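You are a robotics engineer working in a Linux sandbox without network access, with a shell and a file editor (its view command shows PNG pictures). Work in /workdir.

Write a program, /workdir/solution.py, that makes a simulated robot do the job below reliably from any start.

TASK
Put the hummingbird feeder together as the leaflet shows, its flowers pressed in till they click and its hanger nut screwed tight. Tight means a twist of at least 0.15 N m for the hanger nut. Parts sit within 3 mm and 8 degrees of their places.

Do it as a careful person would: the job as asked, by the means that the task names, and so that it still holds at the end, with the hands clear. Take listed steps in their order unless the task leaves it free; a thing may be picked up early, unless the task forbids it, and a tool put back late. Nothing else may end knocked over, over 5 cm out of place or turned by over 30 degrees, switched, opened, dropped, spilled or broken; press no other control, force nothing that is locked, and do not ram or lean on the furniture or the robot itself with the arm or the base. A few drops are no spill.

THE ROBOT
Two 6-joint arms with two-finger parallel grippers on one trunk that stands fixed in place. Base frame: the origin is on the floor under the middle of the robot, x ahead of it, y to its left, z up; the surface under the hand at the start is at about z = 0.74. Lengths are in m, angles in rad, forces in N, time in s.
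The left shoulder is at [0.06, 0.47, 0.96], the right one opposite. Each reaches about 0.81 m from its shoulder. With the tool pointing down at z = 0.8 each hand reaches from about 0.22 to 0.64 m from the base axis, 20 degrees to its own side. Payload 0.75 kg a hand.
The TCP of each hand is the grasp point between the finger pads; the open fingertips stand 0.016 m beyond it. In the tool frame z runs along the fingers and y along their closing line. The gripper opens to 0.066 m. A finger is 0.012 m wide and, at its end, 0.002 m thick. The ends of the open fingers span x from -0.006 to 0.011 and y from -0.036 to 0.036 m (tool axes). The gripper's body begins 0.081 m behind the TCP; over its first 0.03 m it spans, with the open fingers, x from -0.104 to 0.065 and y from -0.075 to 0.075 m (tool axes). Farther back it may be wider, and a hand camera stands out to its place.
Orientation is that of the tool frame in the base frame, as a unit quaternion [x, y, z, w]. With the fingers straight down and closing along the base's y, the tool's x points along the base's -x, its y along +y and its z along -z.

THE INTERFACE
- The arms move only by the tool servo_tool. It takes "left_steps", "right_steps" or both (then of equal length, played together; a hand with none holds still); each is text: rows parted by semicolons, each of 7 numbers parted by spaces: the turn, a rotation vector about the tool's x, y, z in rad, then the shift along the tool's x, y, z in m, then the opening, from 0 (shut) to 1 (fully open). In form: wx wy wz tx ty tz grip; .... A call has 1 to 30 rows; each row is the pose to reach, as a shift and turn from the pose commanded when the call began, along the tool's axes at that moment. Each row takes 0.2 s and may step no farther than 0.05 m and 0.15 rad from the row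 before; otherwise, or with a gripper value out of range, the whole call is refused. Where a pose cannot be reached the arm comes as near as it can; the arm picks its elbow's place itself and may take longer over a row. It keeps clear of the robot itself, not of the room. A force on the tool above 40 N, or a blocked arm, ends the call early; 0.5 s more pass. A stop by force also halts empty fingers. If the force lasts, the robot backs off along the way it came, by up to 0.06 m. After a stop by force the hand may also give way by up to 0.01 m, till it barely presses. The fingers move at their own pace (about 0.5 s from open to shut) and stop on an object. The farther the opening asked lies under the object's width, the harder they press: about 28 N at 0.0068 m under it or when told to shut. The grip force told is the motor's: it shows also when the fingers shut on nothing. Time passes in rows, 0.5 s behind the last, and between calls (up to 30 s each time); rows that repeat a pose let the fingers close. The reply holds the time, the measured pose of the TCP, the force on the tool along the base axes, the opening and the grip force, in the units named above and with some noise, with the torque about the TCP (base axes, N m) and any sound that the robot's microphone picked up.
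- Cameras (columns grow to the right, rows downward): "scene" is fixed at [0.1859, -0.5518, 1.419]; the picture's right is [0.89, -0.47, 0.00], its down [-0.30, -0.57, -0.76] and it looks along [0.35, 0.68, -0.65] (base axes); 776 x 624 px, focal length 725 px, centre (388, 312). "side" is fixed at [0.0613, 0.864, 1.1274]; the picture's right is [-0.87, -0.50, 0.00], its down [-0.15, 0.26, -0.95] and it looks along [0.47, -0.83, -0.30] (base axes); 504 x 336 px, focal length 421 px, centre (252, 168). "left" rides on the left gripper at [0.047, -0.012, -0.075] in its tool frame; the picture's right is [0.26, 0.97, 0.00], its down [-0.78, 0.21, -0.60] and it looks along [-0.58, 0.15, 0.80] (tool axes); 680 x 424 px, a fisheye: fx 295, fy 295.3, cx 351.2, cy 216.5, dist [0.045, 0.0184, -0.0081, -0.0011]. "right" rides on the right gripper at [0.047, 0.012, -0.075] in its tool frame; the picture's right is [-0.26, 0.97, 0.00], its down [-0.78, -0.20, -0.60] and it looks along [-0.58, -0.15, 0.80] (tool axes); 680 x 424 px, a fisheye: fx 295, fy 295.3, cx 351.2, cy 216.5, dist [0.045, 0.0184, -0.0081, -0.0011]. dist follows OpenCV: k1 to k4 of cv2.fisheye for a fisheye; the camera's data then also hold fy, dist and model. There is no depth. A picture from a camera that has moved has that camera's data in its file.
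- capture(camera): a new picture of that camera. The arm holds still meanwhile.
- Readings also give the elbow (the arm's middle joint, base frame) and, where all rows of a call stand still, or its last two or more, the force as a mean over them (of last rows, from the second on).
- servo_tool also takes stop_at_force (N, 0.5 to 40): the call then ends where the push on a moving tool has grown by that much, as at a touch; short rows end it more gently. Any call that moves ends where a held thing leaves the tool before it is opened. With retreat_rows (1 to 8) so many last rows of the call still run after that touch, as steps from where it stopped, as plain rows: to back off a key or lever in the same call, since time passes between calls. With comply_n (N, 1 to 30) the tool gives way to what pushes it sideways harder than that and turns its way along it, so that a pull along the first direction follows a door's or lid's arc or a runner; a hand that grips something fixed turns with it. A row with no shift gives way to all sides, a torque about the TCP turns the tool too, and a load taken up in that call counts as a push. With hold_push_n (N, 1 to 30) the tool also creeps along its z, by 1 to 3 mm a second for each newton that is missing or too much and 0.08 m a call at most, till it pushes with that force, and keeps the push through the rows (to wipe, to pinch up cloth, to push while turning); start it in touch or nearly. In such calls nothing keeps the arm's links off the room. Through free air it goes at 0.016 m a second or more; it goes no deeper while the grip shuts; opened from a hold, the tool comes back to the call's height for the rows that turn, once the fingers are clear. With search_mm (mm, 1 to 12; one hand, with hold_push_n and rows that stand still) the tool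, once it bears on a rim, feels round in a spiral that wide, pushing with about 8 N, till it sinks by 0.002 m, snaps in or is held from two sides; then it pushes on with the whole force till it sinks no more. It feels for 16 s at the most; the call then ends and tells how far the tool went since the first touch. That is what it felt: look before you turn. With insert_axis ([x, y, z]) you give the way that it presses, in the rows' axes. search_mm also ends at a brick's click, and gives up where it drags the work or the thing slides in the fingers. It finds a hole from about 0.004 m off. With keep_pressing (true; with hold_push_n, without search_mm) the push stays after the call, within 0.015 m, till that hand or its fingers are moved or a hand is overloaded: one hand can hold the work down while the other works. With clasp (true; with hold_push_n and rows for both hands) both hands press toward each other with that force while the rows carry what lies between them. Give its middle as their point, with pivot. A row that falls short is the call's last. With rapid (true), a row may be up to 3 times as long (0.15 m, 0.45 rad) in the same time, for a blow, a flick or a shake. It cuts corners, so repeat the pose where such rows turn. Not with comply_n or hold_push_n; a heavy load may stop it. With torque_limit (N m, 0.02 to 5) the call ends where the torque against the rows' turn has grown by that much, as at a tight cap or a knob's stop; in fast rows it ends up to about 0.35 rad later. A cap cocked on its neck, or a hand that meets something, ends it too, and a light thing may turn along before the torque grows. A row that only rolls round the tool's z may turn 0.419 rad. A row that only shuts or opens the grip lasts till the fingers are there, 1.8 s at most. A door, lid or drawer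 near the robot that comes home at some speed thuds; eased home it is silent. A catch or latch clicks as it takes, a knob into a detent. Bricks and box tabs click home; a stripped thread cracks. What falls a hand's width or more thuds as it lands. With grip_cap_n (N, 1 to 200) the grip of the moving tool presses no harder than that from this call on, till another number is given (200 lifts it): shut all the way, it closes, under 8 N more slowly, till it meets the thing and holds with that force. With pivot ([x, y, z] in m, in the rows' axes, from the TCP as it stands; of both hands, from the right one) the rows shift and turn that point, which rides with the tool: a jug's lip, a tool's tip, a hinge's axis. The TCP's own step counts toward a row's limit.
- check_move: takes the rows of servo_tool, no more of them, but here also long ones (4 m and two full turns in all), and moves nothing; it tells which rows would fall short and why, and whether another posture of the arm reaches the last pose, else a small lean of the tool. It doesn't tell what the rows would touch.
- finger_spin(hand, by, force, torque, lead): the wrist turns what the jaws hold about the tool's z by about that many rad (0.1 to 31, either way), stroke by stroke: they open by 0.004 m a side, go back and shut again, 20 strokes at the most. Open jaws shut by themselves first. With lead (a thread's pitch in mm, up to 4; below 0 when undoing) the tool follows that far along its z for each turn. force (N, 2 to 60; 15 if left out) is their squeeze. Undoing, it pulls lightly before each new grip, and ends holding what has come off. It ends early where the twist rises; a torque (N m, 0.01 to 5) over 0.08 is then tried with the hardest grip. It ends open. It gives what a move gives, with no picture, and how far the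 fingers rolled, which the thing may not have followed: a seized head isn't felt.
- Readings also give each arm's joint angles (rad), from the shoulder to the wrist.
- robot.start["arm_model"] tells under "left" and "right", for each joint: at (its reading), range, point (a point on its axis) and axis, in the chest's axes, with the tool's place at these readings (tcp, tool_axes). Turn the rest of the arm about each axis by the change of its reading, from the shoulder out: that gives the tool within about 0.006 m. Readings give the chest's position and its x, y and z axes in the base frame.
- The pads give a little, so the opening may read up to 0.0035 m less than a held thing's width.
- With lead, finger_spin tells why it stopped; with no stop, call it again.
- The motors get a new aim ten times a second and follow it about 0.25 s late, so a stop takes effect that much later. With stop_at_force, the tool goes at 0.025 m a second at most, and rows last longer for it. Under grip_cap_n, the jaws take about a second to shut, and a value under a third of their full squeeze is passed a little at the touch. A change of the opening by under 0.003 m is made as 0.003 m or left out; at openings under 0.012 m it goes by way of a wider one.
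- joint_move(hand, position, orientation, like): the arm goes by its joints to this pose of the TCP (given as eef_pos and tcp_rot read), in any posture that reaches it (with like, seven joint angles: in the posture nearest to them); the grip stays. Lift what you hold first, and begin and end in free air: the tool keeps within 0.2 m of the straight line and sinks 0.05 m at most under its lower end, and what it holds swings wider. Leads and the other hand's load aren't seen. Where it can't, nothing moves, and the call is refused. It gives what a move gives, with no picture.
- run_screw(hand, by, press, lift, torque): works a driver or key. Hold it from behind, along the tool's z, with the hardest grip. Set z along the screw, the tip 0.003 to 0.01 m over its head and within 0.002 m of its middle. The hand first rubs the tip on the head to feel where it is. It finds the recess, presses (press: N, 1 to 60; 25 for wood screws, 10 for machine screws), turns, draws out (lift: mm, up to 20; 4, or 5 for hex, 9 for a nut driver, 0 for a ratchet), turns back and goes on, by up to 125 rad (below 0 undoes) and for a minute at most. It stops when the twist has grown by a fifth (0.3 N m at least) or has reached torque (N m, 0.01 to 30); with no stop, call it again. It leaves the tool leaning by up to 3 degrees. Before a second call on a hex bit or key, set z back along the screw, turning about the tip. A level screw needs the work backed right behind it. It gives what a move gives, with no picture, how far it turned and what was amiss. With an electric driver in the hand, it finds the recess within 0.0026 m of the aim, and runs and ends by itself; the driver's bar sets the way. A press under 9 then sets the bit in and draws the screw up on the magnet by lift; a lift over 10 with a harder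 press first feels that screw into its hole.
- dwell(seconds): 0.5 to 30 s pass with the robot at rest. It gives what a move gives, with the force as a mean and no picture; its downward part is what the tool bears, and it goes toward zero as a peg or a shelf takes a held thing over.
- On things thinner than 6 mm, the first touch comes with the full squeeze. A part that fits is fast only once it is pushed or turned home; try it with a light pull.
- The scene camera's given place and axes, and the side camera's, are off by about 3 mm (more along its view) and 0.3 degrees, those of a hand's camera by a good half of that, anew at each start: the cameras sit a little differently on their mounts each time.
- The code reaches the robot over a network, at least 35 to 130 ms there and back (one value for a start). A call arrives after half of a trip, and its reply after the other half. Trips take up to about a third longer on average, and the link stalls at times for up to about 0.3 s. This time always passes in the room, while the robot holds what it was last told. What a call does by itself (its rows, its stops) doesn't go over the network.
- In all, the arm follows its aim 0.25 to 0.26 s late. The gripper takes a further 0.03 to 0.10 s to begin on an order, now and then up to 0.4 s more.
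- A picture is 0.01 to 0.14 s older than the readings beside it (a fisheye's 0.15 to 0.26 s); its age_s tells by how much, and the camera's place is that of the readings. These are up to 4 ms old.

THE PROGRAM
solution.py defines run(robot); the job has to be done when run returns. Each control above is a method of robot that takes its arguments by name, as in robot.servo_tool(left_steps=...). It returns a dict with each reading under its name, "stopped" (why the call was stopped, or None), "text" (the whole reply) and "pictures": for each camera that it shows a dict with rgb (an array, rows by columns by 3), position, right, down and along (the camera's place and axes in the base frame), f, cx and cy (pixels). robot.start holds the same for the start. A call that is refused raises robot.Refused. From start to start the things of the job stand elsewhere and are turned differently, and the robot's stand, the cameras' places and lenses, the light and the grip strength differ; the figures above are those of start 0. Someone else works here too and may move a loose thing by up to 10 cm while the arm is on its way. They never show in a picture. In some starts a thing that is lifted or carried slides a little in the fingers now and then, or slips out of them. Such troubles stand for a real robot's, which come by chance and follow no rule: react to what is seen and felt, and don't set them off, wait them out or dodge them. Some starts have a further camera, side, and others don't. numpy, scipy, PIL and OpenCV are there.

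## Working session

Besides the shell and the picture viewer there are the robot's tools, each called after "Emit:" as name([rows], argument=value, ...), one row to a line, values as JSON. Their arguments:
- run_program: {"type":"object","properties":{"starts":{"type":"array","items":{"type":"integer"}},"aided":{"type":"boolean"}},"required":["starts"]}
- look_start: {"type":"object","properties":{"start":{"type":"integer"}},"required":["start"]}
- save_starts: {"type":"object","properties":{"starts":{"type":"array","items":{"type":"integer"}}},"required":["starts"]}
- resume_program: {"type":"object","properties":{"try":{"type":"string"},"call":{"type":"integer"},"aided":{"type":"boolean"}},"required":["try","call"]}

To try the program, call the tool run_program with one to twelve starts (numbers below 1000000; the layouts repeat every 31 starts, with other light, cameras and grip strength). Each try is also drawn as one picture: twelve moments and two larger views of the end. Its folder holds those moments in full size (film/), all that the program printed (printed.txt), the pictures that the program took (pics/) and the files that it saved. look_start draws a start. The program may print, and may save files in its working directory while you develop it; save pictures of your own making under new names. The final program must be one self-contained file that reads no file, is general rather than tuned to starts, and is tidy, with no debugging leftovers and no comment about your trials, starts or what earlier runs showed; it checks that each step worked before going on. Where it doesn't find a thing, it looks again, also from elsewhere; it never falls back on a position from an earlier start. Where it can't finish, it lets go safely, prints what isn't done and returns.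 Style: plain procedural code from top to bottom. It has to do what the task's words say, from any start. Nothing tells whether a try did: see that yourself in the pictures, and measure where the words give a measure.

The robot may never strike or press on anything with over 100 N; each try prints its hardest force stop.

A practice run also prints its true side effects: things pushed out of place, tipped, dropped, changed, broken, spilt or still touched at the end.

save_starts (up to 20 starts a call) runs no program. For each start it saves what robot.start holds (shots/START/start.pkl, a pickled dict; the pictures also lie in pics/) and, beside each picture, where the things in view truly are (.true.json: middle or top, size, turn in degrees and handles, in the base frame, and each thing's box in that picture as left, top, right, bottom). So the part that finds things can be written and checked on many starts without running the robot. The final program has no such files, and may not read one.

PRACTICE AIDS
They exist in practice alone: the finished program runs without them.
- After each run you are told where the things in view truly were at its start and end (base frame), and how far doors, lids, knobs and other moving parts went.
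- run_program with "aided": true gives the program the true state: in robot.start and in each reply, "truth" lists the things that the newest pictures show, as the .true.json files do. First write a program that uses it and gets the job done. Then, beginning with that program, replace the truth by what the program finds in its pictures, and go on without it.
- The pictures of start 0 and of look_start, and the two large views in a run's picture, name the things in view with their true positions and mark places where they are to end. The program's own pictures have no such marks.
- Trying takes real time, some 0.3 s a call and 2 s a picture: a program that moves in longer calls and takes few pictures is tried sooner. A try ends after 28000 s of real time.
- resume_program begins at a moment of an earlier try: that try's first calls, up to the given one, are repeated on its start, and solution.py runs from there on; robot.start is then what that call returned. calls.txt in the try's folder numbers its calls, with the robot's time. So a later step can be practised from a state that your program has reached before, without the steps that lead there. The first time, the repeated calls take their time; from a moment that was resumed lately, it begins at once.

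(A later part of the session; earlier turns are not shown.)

```bash
cd /workdir && sed -n 400,769p src/c_job.py
```

```text
def pick_fallen(hands, world, seat):
    """Take a fallen flower so that it can be held upright. Gives the hand, or None if no flower lies about.

    That takes a slanting grasp of a flower that lies with its stem away from the hand. So it is first laid out
    like that on the free side of the table, if need be by way of a place that both hands reach.
    """
    locate(hands, world, "nut")
    locate(hands, world, "holder")
    worker, near = choose_hand(hands, seat), world["cover"][1]
    bench, facing = np.array([0.46, 0.44 * worker["side"], TABLE]), -worker["side"] * np.pi / 2
    for _ in range(8):
        hand, flower = find_fallen(hands, world, worker, near)
        if hand is None:
            return None
        near = place(flower, FLOWER_MIDDLE)
        tilt, yaw = lean(flower[0][:, 2]), bearing(-flower[0][:, 2])
        on_bench = flat_distance(near, bench) < 0.07
        ready = on_bench and abs(tilt - LYING) < 0.35 and abs(wrap(yaw - facing)) < 0.5
        if ready:
            flower, axes = tumbled(near, yaw, LYING), tool_at(near, yaw, SLANT)[0]
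        elif on_bench and tilt > 2.6:
            axes = tool_at(near, facing, SLANT)[0]
        else:
            axes = plan_fetch(hand, world, flower)
        if grasp(hand, "free flower", flower, axes):
            draw_clear(hand, world)
        withdraw(hand)
        if is_holding(hand) and ready:
            return hand
        if is_holding(hand):
            near = bench if hand is worker else meeting_place(hands, world)
            lay_down(hand, world, near, facing)
    raise Unfinished("a fallen flower could not be picked up")


# ---------------------------------------------------------------- the steps of the leaflet

def bring_dish(hands, world):
    """Stand the dish where both hands can work on it."""
    for _ in range(5):
        site = choose_site(hands, world)
        if "dish" in world and flat_distance(world["dish"][1], site) < 0.03:
            dish = locate(hands, world, "dish")[1]
            here, best = site_cost(hands, world, np.array([dish[1], site]))
            if here < best + 0.05 and dish[1][0] > 0.3:
                return
        hand = pick(hands, world, "dish", site + UP * GRASP_HEIGHT["dish"])
        put_down(hand, site, 0.06)
        world["dish"] = level_pose(site)
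    raise Unfinished("the dish could not be brought within reach")


def fit_cover(hands, world):
    """The cover hides the rod from the hand that holds it. So that hand sights the rod beforehand, from the
    very pose it will come back to, and the other hand watches that the dish stays where it is."""
    left, right = hands
    touch = ROD_TOP - COVER_SEAT - 0.0067
    for _ in range(4):
        bring_dish(hands, world)
        park(right)
        facing = outward(left, world["dish"][1]) + 0.4
        travel(left, tool_at(world["dish"][1] + UP * 0.135, facing, 0.0), CLEAR)
        dish = sight(left, "dish", world["dish"])
        if dish is None:
            continue
        sighted = left["tilt"], left["lift"]
        seat = dish[1] + UP * COVER_SEAT
        pick([left], world, "cover", seat + UP * 0.1)
        left["tilt"], left["lift"] = sighted
        yaw = facing - yaw_of(holding_at(left, seat, 0.0))
        if not carry(left, seat + UP * (touch + 0.045), yaw, 0.13):
            continue
        side = heading(outward(right, seat) + 0.25)
        travel(right, tool_at(dish[1] - 0.2 * side + UP * 0.18, bearing(side), 0.3), CLEAR)
        watched = sight(dict(right), "dish", dish)
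        park(right)
        if watched is not None and flat_distance(watched[1], dish[1]) < 0.04:
            misses = []
            while len(misses) < 8:
                refit(left, "cover", look(left))
                if lower_onto(left, seat + next_aim("cover", misses), yaw, touch):
                    world["cover"], world["covered"] = level_pose(seat, yaw), True
                    let_go(left, OPEN)
                    rise(left, 0.075)
                    return
                if not is_holding(left):
                    break
                misses.append(held_pose(left)[1] - seat)
                move(left, holding_at(left, seat + UP * (touch + 0.025), yaw), 0.01)
        if is_holding(left):
            put_down(left, left["source"], 0.13)
    raise Unfinished("the cover is not on the rod")


def seat_of(world, kind, port=0):
    """The position of a seated part's foot, and the yaws that it may have there."""
    cover = world["cover"]
    if kind == "flower":
        yaws = bearing(cover[0][:, 0]) + np.arange(5) * FIFTH
        return place(cover, heading(port * FIFTH) * PORT_RADIUS + UP * SEAT[kind]), yaws
    return cover[1] + UP * SEAT[kind], np.arange(0, 360, 10) * DEG


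def note_feeder(world, before, cover):
    """Take the cover's new pose, with the ports numbered as before."""
    yaw = bearing(before[0][:, 0])
    world["cover"] = level_pose(cover[1], yaw + wrap(bearing(cover[0][:, 0]) - yaw, FIFTH))


def see_feeder(hand, world, view):
    cover = sight(hand, "cover", world["cover"], without_flowers(view))
    if cover is not None:
        note_feeder(world, world["cover"], cover)
        aim_view(hand, view)
    return cover is not None


def inspect(hands, world, *targets):
    """Look at the feeder from above. Gives the hand and its view."""
    before = world["cover"]
    hand, cover = locate(hands, world, "cover", *targets)
    note_feeder(world, before, cover)
    return hand, aim_view(hand, hand["view"])


def is_seated(view, world, kind, port=0):
    seat, yaws = seat_of(world, kind, port)
    result = fit_any_yaw(view, kind, level_pose(seat, yaws[0]), (0.001, 0.3, 0.003, 0.002), (8, 6, 4, 3, 2, 2))
    return result["score"] > 0.42 and flat_distance(result["pose"][1], seat) < 0.006


def are_seated(hands, world, kind, ports):
    """Tells whether such a part shows at each of these seats, to the nearer hand or else to the other one."""
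    near, far = sorted(hands, key=lambda hand: flat_distance(world["cover"][1], hand["shoulder"]))
    for hand, other in ((near, far), (far, near)):
        park(other)
        view = inspect([hand], world)[1]
        ports = [port for port in ports if not is_seated(view, world, kind, port)]
        if not ports:
            break
    return not ports


def hover(hand, world, kind, port):
    """Bring the held part close over its seat, by what the camera shows on the way. Gives the seat and the yaw.

    Gives None if the part has left the fingers, or has slid so far that it had to be put down again.
    """
    touch = TOUCH[kind] - SEAT[kind]
    seat, yaws = seat_of(world, kind, port)
    yaw = plan_yaw(hand, seat, yaws, beside_seat(world, kind))
    distance = 0.0 if flat_distance(held_pose(hand)[1], seat) < 0.02 else 0.05
    for _ in range(6):
        axis = holding_at(hand, seat, yaw)[0][:, 2]
        position = seat + UP * (touch + 0.025)
        if distance:
            position = position + axis / axis[2] * max(distance, TABLE + 0.13 - position[2])
        if carry(hand, position, yaw, 0.13 if distance else 0.0) and read(hand, "gripper_width") < WIDTHS[kind][0]:
            put_down(hand, hand["source"], 0.15)
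        if not is_holding(hand):
            return None
        view, before = look(hand), seat
        seen = see_feeder(hand, world, view)
        refit(hand, kind, view)
        seat, yaws = seat_of(world, kind, port)
        yaw = min(yaws, key=lambda other: abs(wrap(other - yaw)))
        if seen and not distance and flat_distance(seat, before) < 0.012:
            return seat, yaw
        distance = min(distance + 0.05, 0.15) if not seen else 0.05 * (flat_distance(seat, before) > 0.04)
    raise Unfinished("the feeder is not to be seen")


def press_home(hand, forces):
    """Press a flower ever harder till it clicks. Tells whether it has."""
    for force in forces:
        if not hand["clicked"]:
            press(hand, force)
    return hand["clicked"]


def insert(hand, world, kind, port=0):
    """Put the held part into its place on the cover and let go. Tells whether it was felt or heard to go home.

    The arm drifts outward as it sinks, so it aims that much short, and it gives outward again once it touches.
    """
    drift, give, misses = np.array([0.0012, 0.0, 0.0]), np.array([0.0012, 0.0, 0.0]), []
    while len(misses) < 24:
        found = hover(hand, world, kind, port)
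        if found is None:
            return False
        (seat, yaw), aim = found, next_aim(kind, misses)
        hand["clicked"] = False
        is_in = lower_onto(hand, seat + arm_plane(hand) @ (aim - drift), yaw, TOUCH[kind] - SEAT[kind])
        if is_in or not is_holding(hand):
            is_in = is_in and (kind != "flower" or press_home(hand, (17, 21)))
            let_go(hand, OPENING[kind])
            rise(hand, 0.05)
            return is_in
        misses.append((held_pose(hand)[1] - seat) @ arm_plane(hand) - give)
        drift += np.clip(misses[-1] - aim, -0.003, 0.003) * [0.4, 0.4, 0.0]
        ease(hand)
        rise(hand, 0.02)
    raise Unfinished(f"the {kind} would not go into its place")


def push_flower(hand, world, port):
    """Press a flower that stands loose in its port with the fingertips. Tells whether it clicked."""
    tips = TIPS + [0.004, 0.0, 0.0]
    top = seat_of(world, "flower", port)[0] + UP * FLOWER_TOP
    axes = view_pose(hand, top, 0.016)[0]
    hand["opening"], hand["clicked"] = 0.017, False
    move(hand, (axes, top - axes @ (tips + UP * 0.06)), 0.02)
    if see_feeder(hand, world, look(hand)):
        top = seat_of(world, "flower", port)[0] + UP * FLOWER_TOP
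        move(hand, (axes, top + UP * 0.025 - axes @ tips), 0.015)
        descend(hand, (axes, top + UP * 0.004 - axes @ tips), tips)
        sink(hand)
        press_home(hand, (18, 26))
        ease(hand)
    rise(hand, 0.06)
    return hand["clicked"]


def pick_flower(hands, world, seat, is_lost):
    """Take a flower from the holder. A fallen one is taken if one has just been lost or none stands there."""
    hand = pick_fallen(hands, world, seat) if is_lost else None
    try:
        return hand or pick(hands, world, "flower", seat + UP * GRASP_HEIGHT["flower"])
    except Unfinished:
        hand = pick_fallen(hands, world, seat)
        if hand is None:
            raise
        return hand


def fit_flower(hands, world, port):
    """A flower that has not clicked is pressed again if it stands in the port, and searched for if it doesn't."""
    for attempt in range(4):
        seat = seat_of(world, "flower", port)[0]
        hand = pick_flower(hands, world, seat, is_lost=attempt > 0)
        if is_holding(hand) and insert(hand, world, "flower", port):
            return
        for _ in range(3):
            if not are_seated(hands, world, "flower", [port]):
                break
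            if push_flower(inspect(hands, world, seat)[0], world, port):
                return
        else:
            break
    raise Unfinished("a flower has not clicked into its port")


def fit_flowers(hands, world):
    """Each hand first looks at the cover, which tells it how it is tilted. The far ports are filled first."""
    left, right = hands
    inspect([left], world)
    park(left)
    inspect([right], world)
    for port in sorted(range(5), key=lambda port: -flat_distance(seat_of(world, "flower", port)[0], right["shoulder"])):
        fit_flower(hands, world, port)
        world["filled"].append(port)
    if not are_seated(hands, world, "flower", range(5)):
        raise Unfinished("not all flowers show in their ports")


def fit_on_rod(hands, world, kind):
    for _ in range(3):
        hand = pick(hands, world, kind, seat_of(world, kind)[0] + UP * GRASP_HEIGHT[kind])
        if insert(hand, world, kind) or are_seated(hands, world, kind, [0]):
            return
    raise Unfinished(f"the {kind} is not on the rod")


def fit_cup(hands, world):
    fit_on_rod(hands, world, "cup")


def fit_nut(hands, world):
    fit_on_rod(hands, world, "nut")


def turn_to(hand, facing, angle):
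    """Roll the tool till its yaw lies that far from the facing."""
    roll(hand, wrap(yaw_of(tool(hand)) - facing - angle / 2) - angle / 2, 0.35)


def measure_nut(hand, nut, facing):
    """The nut's pose from two views half a turn apart, which ends with the wrist wound back. None if it isn't seen."""
    eyes, shoulders = [], []
    for angle in (-np.pi / 2, np.pi / 2):
        if abs(wrap(yaw_of(tool(hand)) - facing - angle)) > 0.7:
            turn_to(hand, facing, angle)
        view = look(hand)
        result = fit_any_yaw(view, "nut", nut, (0.001, 0.3, 0.004, 0.002), (14, 10, 6, 4, 3, 2, 2))
        if result["score"] < 0.33:
            return None
        nut = levelled(result)
        eyes.append(view["eye"])
        shoulders.append(nut[1] + UP * NUT_BODY)
    return nut[0], crossing(eyes, shoulders) - UP * NUT_BODY


def approach_nut(hand, world, facing):
    """Bring the fingers over the ring. Gives a first guess of the nut's pose."""
    hand["opening"] = OPENING["ring"]
    travel(hand, tool_at(seat_of(world, "nut")[0] + UP * 0.085, facing, 0.0, TIPS), CLEAR + 0.02)
    if not see_feeder(hand, world, look(hand)):
        inspect([hand], world)
        hand["opening"] = OPENING["ring"]
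    nut = level_pose(seat_of(world, "nut")[0])
    travel(hand, tool_at(nut[1] + UP * 0.06, facing, 0.0, TIPS), tool(hand)[1][2])
    return nut


def grip_ring(hand, nut, facing):
    """Shut the fingers flat on the ring. Gives the turn that the wrist has left."""
    angle = wrap(bearing(nut[0][:, 0]) - facing - 0.6, np.pi) + 0.6
    goal = tool_at(nut[1] + UP * GRASP_HEIGHT["ring"], facing + angle, 0.0, TIPS)
    turn_to(hand, facing, angle)
    error = tool(hand)[1] - goal[1]
    if error[2] < 0.006 and flat_distance(error, 0.0) > 0.0015:
        move(hand, shifted(goal, UP * 0.012), 0.01)
    descend(hand, goal, TIPS, 0.0012)
    set_grip(hand, 0.0)
    return angle + np.pi / 2


def screw_nut(hands, world):
    """Run the nut down by its ring in half turns, then tighten it. The push keeps the dish from turning along."""
    hand = choose_hand(hands, world["cover"][1])
    facing = outward(hand, world["cover"][1])
    turned, nut = 0.0, None
    for _ in range(30):
        nut = measure_nut(hand, nut or approach_nut(hand, world, facing), facing)
        if nut is None:
            continue
        stroke = grip_ring(hand, nut, facing)
        push = 6 if turned < 2 * np.pi else 12 if turned < 9.5 * np.pi else 18
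        press(hand, push, 5)
        before = read(hand, "joint angles")[6]
        resists = roll(hand, stroke, 0.25, hold_push_n=push, torque_limit=0.1)["stopped"]
        turned += abs(read(hand, "joint angles")[6] - before)
        tight = False
        if resists and turned > 6 * np.pi:
            press(hand, 25)
            tight = "torque" in (roll(hand, 0.85, 0.03, hold_push_n=25, torque_limit=TWIST)["stopped"] or "")
        let_go(hand, OPENING["ring"])
        if tight:
            rise(hand, 0.06)
            return
    raise Unfinished("the nut is not tight")


def run(robot):
    hands = [make_hand(robot, name) for name in ("left", "right")]
    world = {"covered": False, "filled": []}
    to_do = [("finding the parts", survey), ("fitting the cover", fit_cover), ("pressing the flowers in", fit_flowers),
             ("fitting the moat cup", fit_cup), ("setting the nut on the rod", fit_nut), ("tightening it", screw_nut)]
    try:
        while to_do:
            to_do[0][1](hands, world)
            to_do.pop(0)
        print("The feeder is put together.")
    except (Unfinished, robot.Refused) as trouble:
        print(f"Stopped: {trouble}. Not done: {', '.join(name for name, _ in to_do)}.")
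    for hand in hands:
        if is_holding(hand):
            put_down(hand, hand["source"], 0.14)
    for hand in hands:
        park(hand)
```

```bash
cd /workdir && for s in 130 131 132 133 134 135; do echo "== $s"; wc -l runs/056_start$s/dev.txt runs/056_start$s/calls.txt | head -2; grep -c "lower_onto" runs/056_start$s/dev.txt; grep "lower_onto" runs/056_start$s/dev.txt | cut -c1-150 | head -30; done; awk 'length>120' src/a_vision.py src/b_motion.py src/c_job.py | wc -l; cat src/z_dev.py | head -130
```

```text
== 130
  143 runs/056_start130/dev.txt
  683 runs/056_start130/calls.txt
0
== 131
  112 runs/056_start131/dev.txt
  529 runs/056_start131/calls.txt
0
== 132
  115 runs/056_start132/dev.txt
  533 runs/056_start132/calls.txt
0
== 133
  133 runs/056_start133/dev.txt
  621 runs/056_start133/calls.txt
0
== 134
  107 runs/056_start134/dev.txt
  497 runs/056_start134/calls.txt
0
== 135
  115 runs/056_start135/dev.txt
  568 runs/056_start135/calls.txt
0
0


# ================================================================ DEV ONLY
import pickle as _pk, time as _time, traceback as _tb
np.set_printoptions(precision=1, suppress=True, linewidth=170)
_LOG, _VIEWS, _TRUTH = [], [], {}
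_N = [0]
_print = print
_OUT = []
def print(*a, **k):
    import io; b = io.StringIO(); _print(*a, file=b, **k); _OUT.append(b.getvalue())
    t = b.getvalue()
    if globals().get('VERBOSE') or not t.startswith(('#', '  ', '==', 'A ', 'B ', 'C ', 'D ', 'E ')) or 'left the tool' in t or 'FAILED' in t or 'push_flower' in t: _print(t[:300] if 'Traceback' not in t else t, end='' if t[:300].endswith('\n') else '\n')
class _Proxy:
    def __init__(s, r): s._r = r; s.start = r.start; s.Refused = r.Refused; s._note('start', {}, r.start)
    def _note(s, k, a, d):
        for c, p in d.get('pictures', {}).items(): p['tag'] = '%03d_%s' % (_N[0], c)
        e = {x: v for x, v in d.items() if x != 'pictures'}
        e['pics'] = {c: {x: v for x, v in p.items() if x != 'rgb'} for c, p in d.get('pictures', {}).items()}
        _LOG.append((k, a, e))
        if d.get('truth'):
            _TRUTH.clear()
            for t in d['truth']: _TRUTH.setdefault(t['name'], []).append(t)
        extra = [l for l in d.get('text', '').split('\n') if not l.startswith(('clock', 'left_', 'right_', 'chest', 'truth')) and 'joints allow' not in l and not (l.startswith('stops so far') and not d.get('stopped'))]
        if k not in ('start', 'capture') and (d.get('stopped') or any(extra)): print('   [%d %s] %s' % (_N[0], k, ' | '.join(extra)[:400]))
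    def __getattr__(s, k):
        def f(**a):
            d = getattr(s._r, k)(**a); _N[0] += 1; s._note(k, a, d); return d
        return f
_make_view, _fit = make_view, fit
def make_view(picture):
    v = _make_view(picture); v['dev'] = {'rgb': picture['rgb'], 'tag': picture.get('tag'), 'fits': {}}; _VIEWS.append(v['dev']); return v
def fit(view, kind, guess, *a, **k):
    r = _fit(view, kind, guess, *a, **k)
    fits = view['dev']['fits']; uv0 = pixels(view, r['pose'][1]); key = (kind, int(uv0[0] // 60), int(uv0[1] // 60)) if kind == 'flower' else kind
    if key not in fits or fits[key]['score'] < r['score'] + 0.03:
        pts, ac, off, found, shown = measure_edges(view, kind, r['pose'], 2)
        fits[key] = {'score': r['score'], 'uv': pixels(view, pts), 'ok': found & (abs(off) < 1), 'shown': shown, 'kind': kind, 'pose': r['pose'], 'cam': (view['axes'], view['eye'])}
    return r
def tr(name, near=None):
    ts = _TRUTH.get(name, [])
    if near is not None: ts = sorted(ts, key=lambda t: np.linalg.norm(np.array(t['centre']) - near))[:1]
    return ' '.join('%s c%s foot%.3f yaw%.0f tilt%s' % (name, t['centre'], t['foot_top_z'][0], t['yaw'], t['tilt']) for t in ts)
def st(hand, tag=''):
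    p = tool(hand)
    print('#%d %s %s t%.0f tcp%s tilt%s lift%.1f F%s w%.1f' % (_N[0], tag, hand['name'], hand['reading']['clock'], p[1] * 1e3, hand['tilt'] / DEG, hand['lift'] * 1e3, read(hand, 'contact_force'), read(hand, 'gripper_width') * 1e3))
def save_state(name, hands, world):
    _pk.dump(([{k: v for k, v in h.items() if k not in ('robot', 'view')} for h in hands], world), open(name + '.pkl', 'wb')); print('== state', name, 'at call', _N[0])
def load_state(path, robot):
    hands, world = _pk.load(open(path, 'rb'))
    world.setdefault('filled', [])
    for h in hands:
        h['robot'] = robot; h.setdefault('opening', h.get('grip', 1) * 0.066); h.setdefault('slack', np.zeros(3)); h.setdefault('clicked', False); h.setdefault('stretched', False)
        if 'left_eef_pos' in robot.start: note(h, robot.start)
        else: note(h, h['reading'])
    return hands, world
_NAMES = {'dish': 'feeder dish', 'cover': 'feeder cover', 'cup': 'ant moat cup', 'nut': 'hanger nut', 'flower': 'flower port', 'holder': 'flower holder'}
_KIND = [None]
def _true(kind, near):
    ts = sorted(_TRUTH.get(_NAMES[kind], []), key=lambda t: np.linalg.norm(np.array(t['centre']) - near))
    return ts[0] if ts else None
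def _tstr(kind, near):
    t = _true(kind, near)
    return 'true none' if not t else 'true %s tilt%s' % (np.array([*t['centre'][:2], t['foot_top_z'][0]]) * 1e3, t['tilt'])
def _wrap(name, after, before=None):
    if name not in globals(): return
    f = globals()[name]
    def g(*a, **k):
        if before: before(*a, **k)
        r = f(*a, **k); after(r, *a, **k); return r
    globals()[name] = g
def _score(kind):
    return ' '.join('%.2f' % f['score'] for f in _VIEWS[-1]['fits'].values() if f['kind'].endswith(kind))
def _rel(hand, kind, seat):
    """estimated and true offset of the held part from its seat, in the arm's plane"""
    p = held_pose(hand); A = arm_plane(hand); t = _true(kind, p[1]); c = _true('dish' if kind == 'cover' else 'cover', seat)
    s = 'est %s tilt %.1f' % ((p[1] - seat) @ A * 1e3, lean(p[0][:, 2]) / DEG)
    if t and c:
        q = np.array(c['centre'])
        if kind == 'flower': q = min(q + heading((c['yaw'] - 18) * DEG + np.arange(5) * FIFTH) * PORT_RADIUS, key=lambda x: flat_distance(x, t['centre']))
        d = np.array(t['centre']) - q; d[2] = t['foot_top_z'][0] - seat[2]
        s += ' true %s tilt %s ERR %s %s' % (d @ A * 1e3, t['tilt'], kind, (p[1] - seat - d) @ A * 1e3)
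    return s
_wrap('locate', lambda r, hands, world, kind, *a: print('#%d locate %s %s %s sc %s %s lift %.1f tilt %s' % (_N[0], kind, r[0]['name'], r[1][1] * 1e3, _score(kind), _tstr(kind, r[1][1]), r[0]['lift'] * 1e3, r[0]['tilt'][:2] / DEG)))
_wrap('is_seated', lambda r, view, world, kind, port=0: print('   seated?', kind, port, r, _score(kind)))
_wrap('push_flower', lambda r, *a: print('#%d push_flower' % _N[0], r))
_wrap('reach', lambda r, hand, kind, part, axes: print('#%d  reach %s tilt %.0f %s sc %s' % (_N[0], kind, lean(-axes[:, 2]) / DEG, 'FAILED' if r is None else place(invert(tool(hand)), grasp_point(kind, r)) * 1e3, _score(kind))))
def _refit_before(hand, kind, view=None): hand['dev held'] = hand['grasped']; _KIND[0] = kind
_wrap('refit', lambda r, hand, kind, view=None: print('#%d  refit %s w%.1f %s d%s rot%s sc %s / cover %s' % (_N[0], kind, read(hand, 'gripper_width') * 1e3, r, (hand['held'][1] - hand['dev held'][1]) * 1e3, turn_vector(hand['held'][0] @ hand['dev held'][0].T) / DEG, _score(kind), _score('cover'))), _refit_before)
_wrap('lower_onto', lambda r, hand, seat, yaw, touch: print('#%d  lowered %s %s end %s' % (_N[0], _KIND[0], r, (held_pose(hand)[1] - seat) @ arm_plane(hand) * 1e3)), lambda hand, seat, yaw, touch: print('#%d  hover %s' % (_N[0], _rel(hand, _KIND[0], seat))))
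def _fl(p): return '%s tilt %.0f stem %.0f %s' % (place(p, UP * .012) * 1e3, lean(p[0][:, 2]) / DEG, bearing(-p[0][:, 2]) / DEG, _tstr('flower', place(p, UP * .012)))
_wrap('find_fallen', lambda r, *a: print('F#%d found' % _N[0], 'none' if r[0] is None else r[0]['name'] + ' ' + _fl(r[1])))
_wrap('grasp', lambda r, hand, kind, part, axes: kind == 'free flower' and print('F#%d grasp %s w%.1f yaw %.0f tilt %.0f F%s' % (_N[0], r, read(hand, 'gripper_width') * 1e3, yaw_of((axes,)) / DEG, np.arcsin(axes[2, 0]) / -DEG, read(hand, 'contact_force')), _tstr('flower', tool(hand)[1])))
_wrap('lay_down', lambda r, hand, world, spot, facing: print('F#%d laid yaw %.0f tilt %.0f' % (_N[0], yaw_of(tool(hand)) / DEG, np.arcsin(tool(hand)[0][2, 0]) / -DEG), _tstr('flower', spot)))
def _yaws():
    y = [(_true(k, 0) or {}).get('yaw', np.nan) for k in ('nut', 'dish')]
    return 'rel %.0f dish %.0f' % (wrap(y[0] - y[1], 360), y[1])
def _roll_after(r, hand, angle, step, **o):
    if o: print('#%d   roll %.2f j7 %.2f z%.1f Fz %.1f Tz %.2f w%.1f g%.0f' % (_N[0], angle, read(hand, 'joint angles')[6], tool(hand)[1][2] * 1e3, read(hand, 'contact_force')[2], read(hand, 'torque')[2], read(hand, 'gripper_width') * 1e3, read(hand, 'gripper_force')))
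_wrap('roll', _roll_after)
_wrap('measure_nut', lambda r, hand, nut, facing: print('#%d  nut %s sc %s %s %s' % (_N[0], None if r is None else '%s yaw %.0f/%s' % (r[1] * 1e3, bearing(r[0][:, 0]) / DEG % 180, (_true('nut', 0) or {}).get('yaw', 0) % 180), _score('nut'), _tstr('nut', nut[1]), _yaws())))
for _n in ('survey', 'fit_cover', 'fit_flowers', 'fit_on_rod', 'screw_nut'):
    _wrap(_n, lambda r, hands, world, *a, _n=_n: (world.__setitem__('dev stage', _n + ''.join(a)), save_state(_n + ''.join(a), hands, world)))
def _probe(r, hands, world):
    if not PROBE or not _TRUTH: return
    hand = choose_hand(hands, world["cover"][1]); facing = outward(hand, world["cover"][1])
    print('PROBE start', _yaws())
    nut = measure_nut(hand, approach_nut(hand, world, facing), facing)
    if nut is None: return
    grip_ring(hand, nut, facing); press(hand, 28); s = ''
    for k in range(9):
        play(hand, [[0, 0, 0.04, 0, 0, 0]] * 2, hold_push_n=28)
        y = _yaws().split(); s += ' %.2f/%s/%s' % (read(hand, 'torque')[2], y[1], y[3])
        if read(hand, 'torque')[2] > 0.5: break
    print('PROBE', s); let_go(hand, 0.042); rise(hand, 0.06)
PROBE = True
_wrap('screw_nut', _probe)
_run = run
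def run(robot):
    try:
        p = _Proxy(robot); _run(p)
        if robot.start.get('truth'): p.capture(camera='scene'); print('END', _yaws())
    except Exception: print(_tb.format_exc())
    _pk.dump(_LOG, open('log.pkl', 'wb'))
    _pk.dump([{k: v for k, v in d.items() if k != 'rgb'} for d in _VIEWS], open('fits.pkl', 'wb'))
    open('dev.txt', 'w').write(''.join(_OUT))
```

```bash
cd /workdir && ls runs/056_start132 && ls runs/056_start132/film | head -30 && cat runs/056_start132/printed.txt | tail -20
```

```text
calls.txt
dev.txt
film
film.png
fit_cover.pkl
fit_flowers.pkl
fit_on_rodcup.pkl
fit_on_rodnut.pkl
fits.pkl
log.pkl
pics
printed.txt
screw_nut.pkl
solution.py
survey.pkl
00_0s.png
01_36s.png
02_73s.png
03_98s.png
04_144s.png
05_200s.png
06_278s.png
07_388s.png
08_535s.png
09_632s.png
10_744s.png
11_851s.png
#319  reach nut tilt 17 FAILED sc 0.00
The feeder is put together.
```

```bash
cd /workdir && for s in 130 131 132 133 134 135; do echo "== $s"; grep -E "lowered|push_flower|F#|FAILED" runs/056_start$s/dev.txt | awk '{printf "%s:%s ", $3,$4}'; echo; done; cat runs/056_start130/dev.txt | cut -c1-170 | head -150
```

```text
== 130
cover:True flower:True flower:True flower:False flower:True flower:True flower:False flower:False flower:False flower:False flower:False flower:False flower:False flower:False flower:False flower:False flower:False flower:True cup:True nut:True 
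== 131
cover:True flower:True flower:False flower:True flower:True flower:True flower:True cup:True nut:True 
== 132
cover:True flower:True flower:False flower:True flower:True flower:True flower:True cup:True nut:tilt nut:True 
== 133
cover:True flower:True flower:False flower:False flower:False flower:False flower:False flower:False flower:False flower:False flower:True flower:True flower:True flower:True cup:True nut:True 
== 134
cover:True flower:True flower:True flower:True flower:True flower:True cup:True nut:True 
== 135
cover:True flower:True flower:True flower:True flower:False flower:False flower:True flower:True cup:True nut:True 
#8 locate holder right [ 471.6 -199.6  737.7] sc 0.83 true none lift 0.0 tilt [0. 0.]
== state survey at call 8
#13 locate dish left [523.   59.5 740. ] sc 0.94 true none lift 2.6 tilt [-1.  -1.2]
#26  reach dish tilt 18 [ 0.4 -1.3  8.3] sc 0.64
#29  refit dish w4.6 True d[0.1 0.4 0. ] rot[-0.1  0.1  0. ] sc 0.49 / cover 
#44 locate dish left [324.4   0.5 740. ] sc 0.90 true none lift 2.8 tilt [-1.2 -1.3]
#50 locate cover left [500.2 366.6 740. ] sc 0.89 true none lift 2.4 tilt [-1.  -1.3]
#60  reach cover tilt 0 [2.3 1.  8.6] sc 0.76
#63  refit cover w29.6 True d[-0.4  0.3 -0.7] rot[ 0.  -0.3 -0.3] sc 0.71 / cover 0.71
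#69  refit cover w29.6 True d[-0.4  0.2 -0.7] rot[-0.  -0.3 -0.2] sc 0.70 / cover 0.70
#69  hover est [  1.9   4.2 104.3] tilt 1.0
#79  lowered cover True end [-4.  -0.2  0.3]
== state fit_cover at call 83
#86 locate cover left [321.8   5.3 767. ] sc 0.91 true none lift 4.2 tilt [-1.1 -1.1]
#89 locate cover right [321.2   1.4 767. ] sc 0.88 true none lift 5.0 tilt [ 1.6 -1.2]
#91 locate flower right [ 451.9 -100.4  750.1] sc 0.92 true none lift 5.0 tilt [ 1.6 -1.2]
#106  reach flower tilt 12 [ 3.9 -1.   9.7] sc 0.68
#109  refit flower w23.3 True d[-0.3 -0.2 -0. ] rot[-0.   0.1 -0.1] sc 0.75 / cover 
#112  refit flower w23.3 True d[-0.2 -0.3 -0.1] rot[-0.3  0.1 -1.4] sc 0.77 / cover 0.76
#114  refit flower w23.3 True d[-0.2 -0.3 -0. ] rot[-0.1  0.1 -0.3] sc 0.71 / cover 0.65
#114  hover est [ 2.8  1.7 31.6] tilt 0.4
#128  lowered flower True end [ 1.  -1.4  0.7]
   [129 servo_tool] heard: snap
#136 locate flower right [ 462.2 -146.9  745.4] sc 0.14 0.22 0.88 true none lift 3.3 tilt [ 1.9 -1.3]
#145  reach flower tilt 10 [2.8 0.4 9.6] sc 0.79
#148  refit flower w23.1 True d[ 0.4 -0.   0. ] rot[-0.5  0.  -2.6] sc 0.66 / cover 
#151  refit flower w23.1 True d[ 0.3 -0.1  0. ] rot[-0.5  0.1 -2.4] sc 0.78 / cover 0.70
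#153  refit flower w23.1 True d[ 1.5  1.3 -0.5] rot[-5.   4.1 -2.4] sc 0.71 / cover 0.56
#153  hover est [ 3.4  0.9 34.5] tilt 6.3
#162  lowered flower True end [1.2 1.1 1.1]
   [163 servo_tool] heard: snap
#170 locate flower right [ 470.4 -193.8  744.2] sc 0.10 0.87 true none lift 2.3 tilt [ 2.1 -0.8]
#178  reach flower tilt 5 [2.9 1.1 9.4] sc 0.75
#181  refit flower w22.9 True d[ 1.6  2.9 -1.7] rot[-9.7  3.7 -1.1] sc 0.71 / cover 
#184  refit flower w22.9 True d[ 1.8  3.1 -2.8] rot[-9.8  2.9 -2.2] sc 0.68 / cover 0.77
#186  refit flower w22.9 True d[ 2.1  2.7 -2.9] rot[-8.3  3.9 -1. ] sc 0.70 / cover 0.66
#186  hover est [-0.7  1.8 31.1] tilt 2.0
#197  lowered flower False end [-0.1 -0.2  9.9]
#202  refit flower w22.9 True d[ 2.   2.6 -3. ] rot[-8.   3.4 -1. ] sc 0.69 / cover 0.66
#202  hover est [-0.7  0.2 34.3] tilt 0.7
#209  lowered flower True end [1.9 0.7 2.3]
   [210 servo_tool] heard: snap
#217 locate flower right [ 480.4 -238.3  746. ] sc 0.16 0.88 true none lift 1.0 tilt [ 2.2 -1. ]
#226  reach flower tilt 8 [1.7 0.3 9.2] sc 0.65
#229  refit flower w23.1 True d[ 0.  -0.5 -0.1] rot[-0.2  0.1 -1.6] sc 0.72 / cover 
#232  refit flower w23.1 True d[-0.1 -0.3 -0.1] rot[-0.3  0.  -2.2] sc 0.68 / cover 0.60
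#234  refit flower w23.1 True d[-0.1 -0.4 -0.1] rot[-0.3  0.  -1.9] sc 0.67 / cover 0.60
#234  hover est [ 5.3 -2.7 34.8] tilt 0.9
#241  lowered flower True end [ 0.9 -0.   0.1]
   [242 servo_tool] heard: snap
#249 locate flower right [ 491.3 -286.7  746.2] sc 0.17 0.82 true none lift 2.8 tilt [ 1.7 -0.9]
#258  reach flower tilt 8 [4.1 0.9 8.9] sc 0.68
#261  refit flower w22.9 True d[ 1.1  1.4 -1.2] rot[-4.5  3.9 -0.3] sc 0.72 / cover 
#264  refit flower w22.9 True d[ 1.5  1.8 -2.5] rot[-5.5  3.6 -0.9] sc 0.67 / cover 0.74
#266  refit flower w22.9 True d[ 1.6  1.6 -2.6] rot[-5.   3.8 -0.4] sc 0.72 / cover 0.57
#266  hover est [ 1.5  0.3 32.8] tilt 0.6
#278  lowered flower False end [2.  0.6 7.8]
#283  refit flower w22.9 True d[ 1.6  1.9 -2.4] rot[-5.7  4.1 -0.4] sc 0.74 / cover 0.58
#283  hover est [ 2.5  2.8 32.9] tilt 0.9
#290  lowered flower False end [-1.   0.9  8. ]
#295  refit flower w22.9 True d[ 1.5  1.7 -2.5] rot[-4.9  3.7 -0.4] sc 0.72 / cover 0.55
#295  hover est [ 0.5  1.2 33.9] tilt 0.9
#301  lowered flower False end [ 1.3 -0.3  8.7]
#306  refit flower w22.9 True d[ 1.5  1.9 -2.5] rot[-5.6  3.9 -0.7] sc 0.71 / cover 0.59
#306  hover est [ 1.8  0.3 35.6] tilt 1.1
#312  lowered flower False end [2.1 0.3 9.5]
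#317  refit flower w22.9 True d[ 1.4  1.9 -2.3] rot[-5.9  3.9 -0.8] sc 0.70 / cover 0.55
#317  hover est [ 2.3  2.6 33.6] tilt 0.1
#322  lowered flower False end [ 0.5 -0.3  8.6]
#327  refit flower w22.9 True d[ 1.5  1.8 -2.5] rot[-5.3  3.8 -0.8] sc 0.71 / cover 0.60
#327  hover est [-0.2 -1.7 34.2] tilt 0.7
#340  lowered flower False end [-0.2 -0.2  5.9]
#345  refit flower w22.9 True d[ 1.6  1.8 -2.4] rot[-5.4  4.1 -0.9] sc 0.77 / cover 0.56
#345  hover est [ 0.8  2.1 32.2] tilt 0.4
#351  lowered flower False end [0.7 2.  7.5]
#356  refit flower w22.9 True d[ 1.6  1.9 -2.5] rot[-5.7  4.1 -0.9] sc 0.74 / cover 0.56
#356  hover est [ 1.4  1.8 35.8] tilt 0.9
#361  lowered flower False end [2.5 0.2 9.6]
#366  refit flower w22.9 True d[ 1.7  1.7 -2.6] rot[-5.1  4.  -1.3] sc 0.73 / cover 0.57
#366  hover est [ 3.1 -0.2 34.8] tilt 0.6
#372  lowered flower False end [ 1.7 -0.7  9.1]
#377  refit flower w22.9 True d[ 2.1  1.7 -2.9] rot[-5.   4.9 -1.7] sc 0.71 / cover 0.51
#377  hover est [-1.  -2.8 33.4] tilt 1.5
#382  lowered flower False end [ 1.1 -0.2  9. ]
#387  refit flower w22.9 True d[ 2.   1.8 -2.8] rot[-5.7  4.8 -1.6] sc 0.74 / cover 0.61
#387  hover est [-1.5 -2.5 32.5] tilt 0.8
#394  lowered flower False end [0.1 1.  9.4]
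#399  refit flower w22.9 True d[ 2.1  1.8 -3. ] rot[-5.2  5.  -1.9] sc 0.77 / cover 0.61
#399  hover est [ 3.8  1.2 35.8] tilt 0.5
#405  lowered flower True end [ 0.8 -0.3  2.1]
   [406 servo_tool] heard: snap
#413 locate cover right [312.2 -10.8 767. ] sc 0.67 true none lift 4.4 tilt [ 2.1 -1.1]
   seated? flower 0 True 0.86
   seated? flower 1 True 0.86 0.86
   seated? flower 2 True 0.86 0.86 0.87
   seated? flower 3 True 0.86 0.86 0.87 0.86
   seated? flower 4 True 0.86 0.86 0.87 0.86 0.78
== state fit_flowers at call 413
#416 locate cup right [ 583.5 -103.6  740. ] sc 0.94 true none lift 6.2 tilt [ 1.6 -1.4]
#430  reach cup tilt 23 [3.6 0.7 7.7] sc 0.92
#433  refit cup w45.6 True d[-0.3 -0.2  0.2] rot[ 0.1  0.  -0. ] sc 0.80 / cover 
#436  refit cup w45.6 True d[-0.1 -0.2  0. ] rot[-0.   0.1  0. ] sc 0.68 / cover 0.48
#438  refit cup w45.6 True d[-0.1 -0.1  0. ] rot[ 0.   0.1 -0. ] sc 0.72 / cover 0.52
#438  hover est [ 1.2 -0.5 65.8] tilt 0.7
#447  lowered cup True end [0.6 0.3 1. ]
== state fit_on_rodcup at call 451
#454 locate nut right [ 574.4 -172.5  740. ] sc 0.88 true none lift 5.4 tilt [ 2.3 -3. ]
#463  reach nut tilt 18 [5.1 1.1 7. ] sc 0.68
#466  refit nut w26.2 True d[-0.2 -0.2  0.2] rot[ 0.  -0.  -0.2] sc 0.70 / cover 
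#469  refit nut w26.2 True d[ 0.  -0.5 -0. ] rot[ 0.2  0.1 -0. ] sc 0.65 / cover 0.66
#471  refit nut w26.2 True d[ 0.  -0.2 -0. ] rot[-0.1  0.   0. ] sc 0.64 / cover 0.58
#471  hover est [ 2.9 -0.7 31.1] tilt 0.5
#480  lowered nut True end [ 2.  -0.5  0.1]
== state fit_on_rodnut at call 484
#493  nut [311.1 -14.  831.9] yaw 178/0 sc 0.68 true none rel nan dish nan
#499   roll 3.61 j7 1.59 z877.1 Fz 9.5 Tz 0.15 w2.5 g26
#505  nut [310.4 -15.3 831.3] yaw 143/0 sc 0.64 true none rel nan dish nan
#516   roll 3.00 j7 1.58 z876.6 Fz 6.9 Tz 0.11 w0.0 g26
#522  nut [312.6 -13.1 830.7] yaw 143/0 sc 0.60 true none rel nan dish nan
#531   roll 2.99 j7 1.58 z875.8 Fz 13.5 Tz 0.08 w0.0 g26
#537  nut [312.5 -13.9 830. ] yaw 144/0 sc 0.64 true none rel nan dish nan
#545   roll 3.01 j7 1.57 z873.2 Fz 15.8 Tz 0.13 w3.2 g26
#551  nut [311.9 -15.2 829.6] yaw 153/0 sc 0.67 true none rel nan dish nan
#563   roll 3.17 j7 1.58 z873.4 Fz 12.1 Tz 0.10 w3.2 g26
#569  nut [311.9 -15.4 829.1] yaw 145/0 sc 0.63 true none rel nan dish nan
#576   roll 3.03 j7 1.58 z874.2 Fz 16.1 Tz 0.16 w0.0 g26
#582  nut [310.2 -16.7 828.4] yaw 146/0 sc 0.60 true none rel nan dish nan
#593   roll 3.05 j7 1.59 z873.7 Fz 13.8 Tz 0.12 w0.0 g26
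#599  nut [312.2 -14.8 828. ] yaw 145/0 sc 0.64 true none rel nan dish nan
#608   roll 3.03 j7 1.59 z873.3 Fz 15.4 Tz 0.13 w0.0 g26
#614  nut [311.1 -15.8 827.4] yaw 145/0 sc 0.61 true none rel nan dish nan
#629   roll 3.04 j7 1.59 z871.5 Fz 13.6 Tz 0.10 w2.9 g26
#635  nut [311.2 -15.1 827.4] yaw 148/0 sc 0.67 true none rel nan dish nan
#641   roll 3.08 j7 1.59 z872.4 Fz 16.0 Tz 0.16 w0.0 g24
#647  nut [310.6 -16.1 827. ] yaw 116/0 sc 0.63 true none rel nan dish nan
#660   roll 2.52 j7 1.58 z871.7 Fz 19.5 Tz 0.17 w0.0 g26
#666  nut [311.3 -16.1 826.7] yaw 145/0 sc 0.62 true none rel nan dish nan
   [676 servo_tool] stopped in row 14 (right hand): the torque grew by the amount asked; the commanded pose is now the measured one
#676   roll 3.03 j7 1.49 z870.9 Fz 1.1 Tz -0.18 w0.0 g24
   [678 servo_tool] stopped in row 11 (right hand): the torque grew by the amount asked; the commanded pose is now the measured one
#678   roll 0.85 j7 1.73 z870.7 Fz -0.3 Tz -0.11 w0.2 g24
== state screw_nut at call 682
The feeder is put together.
```

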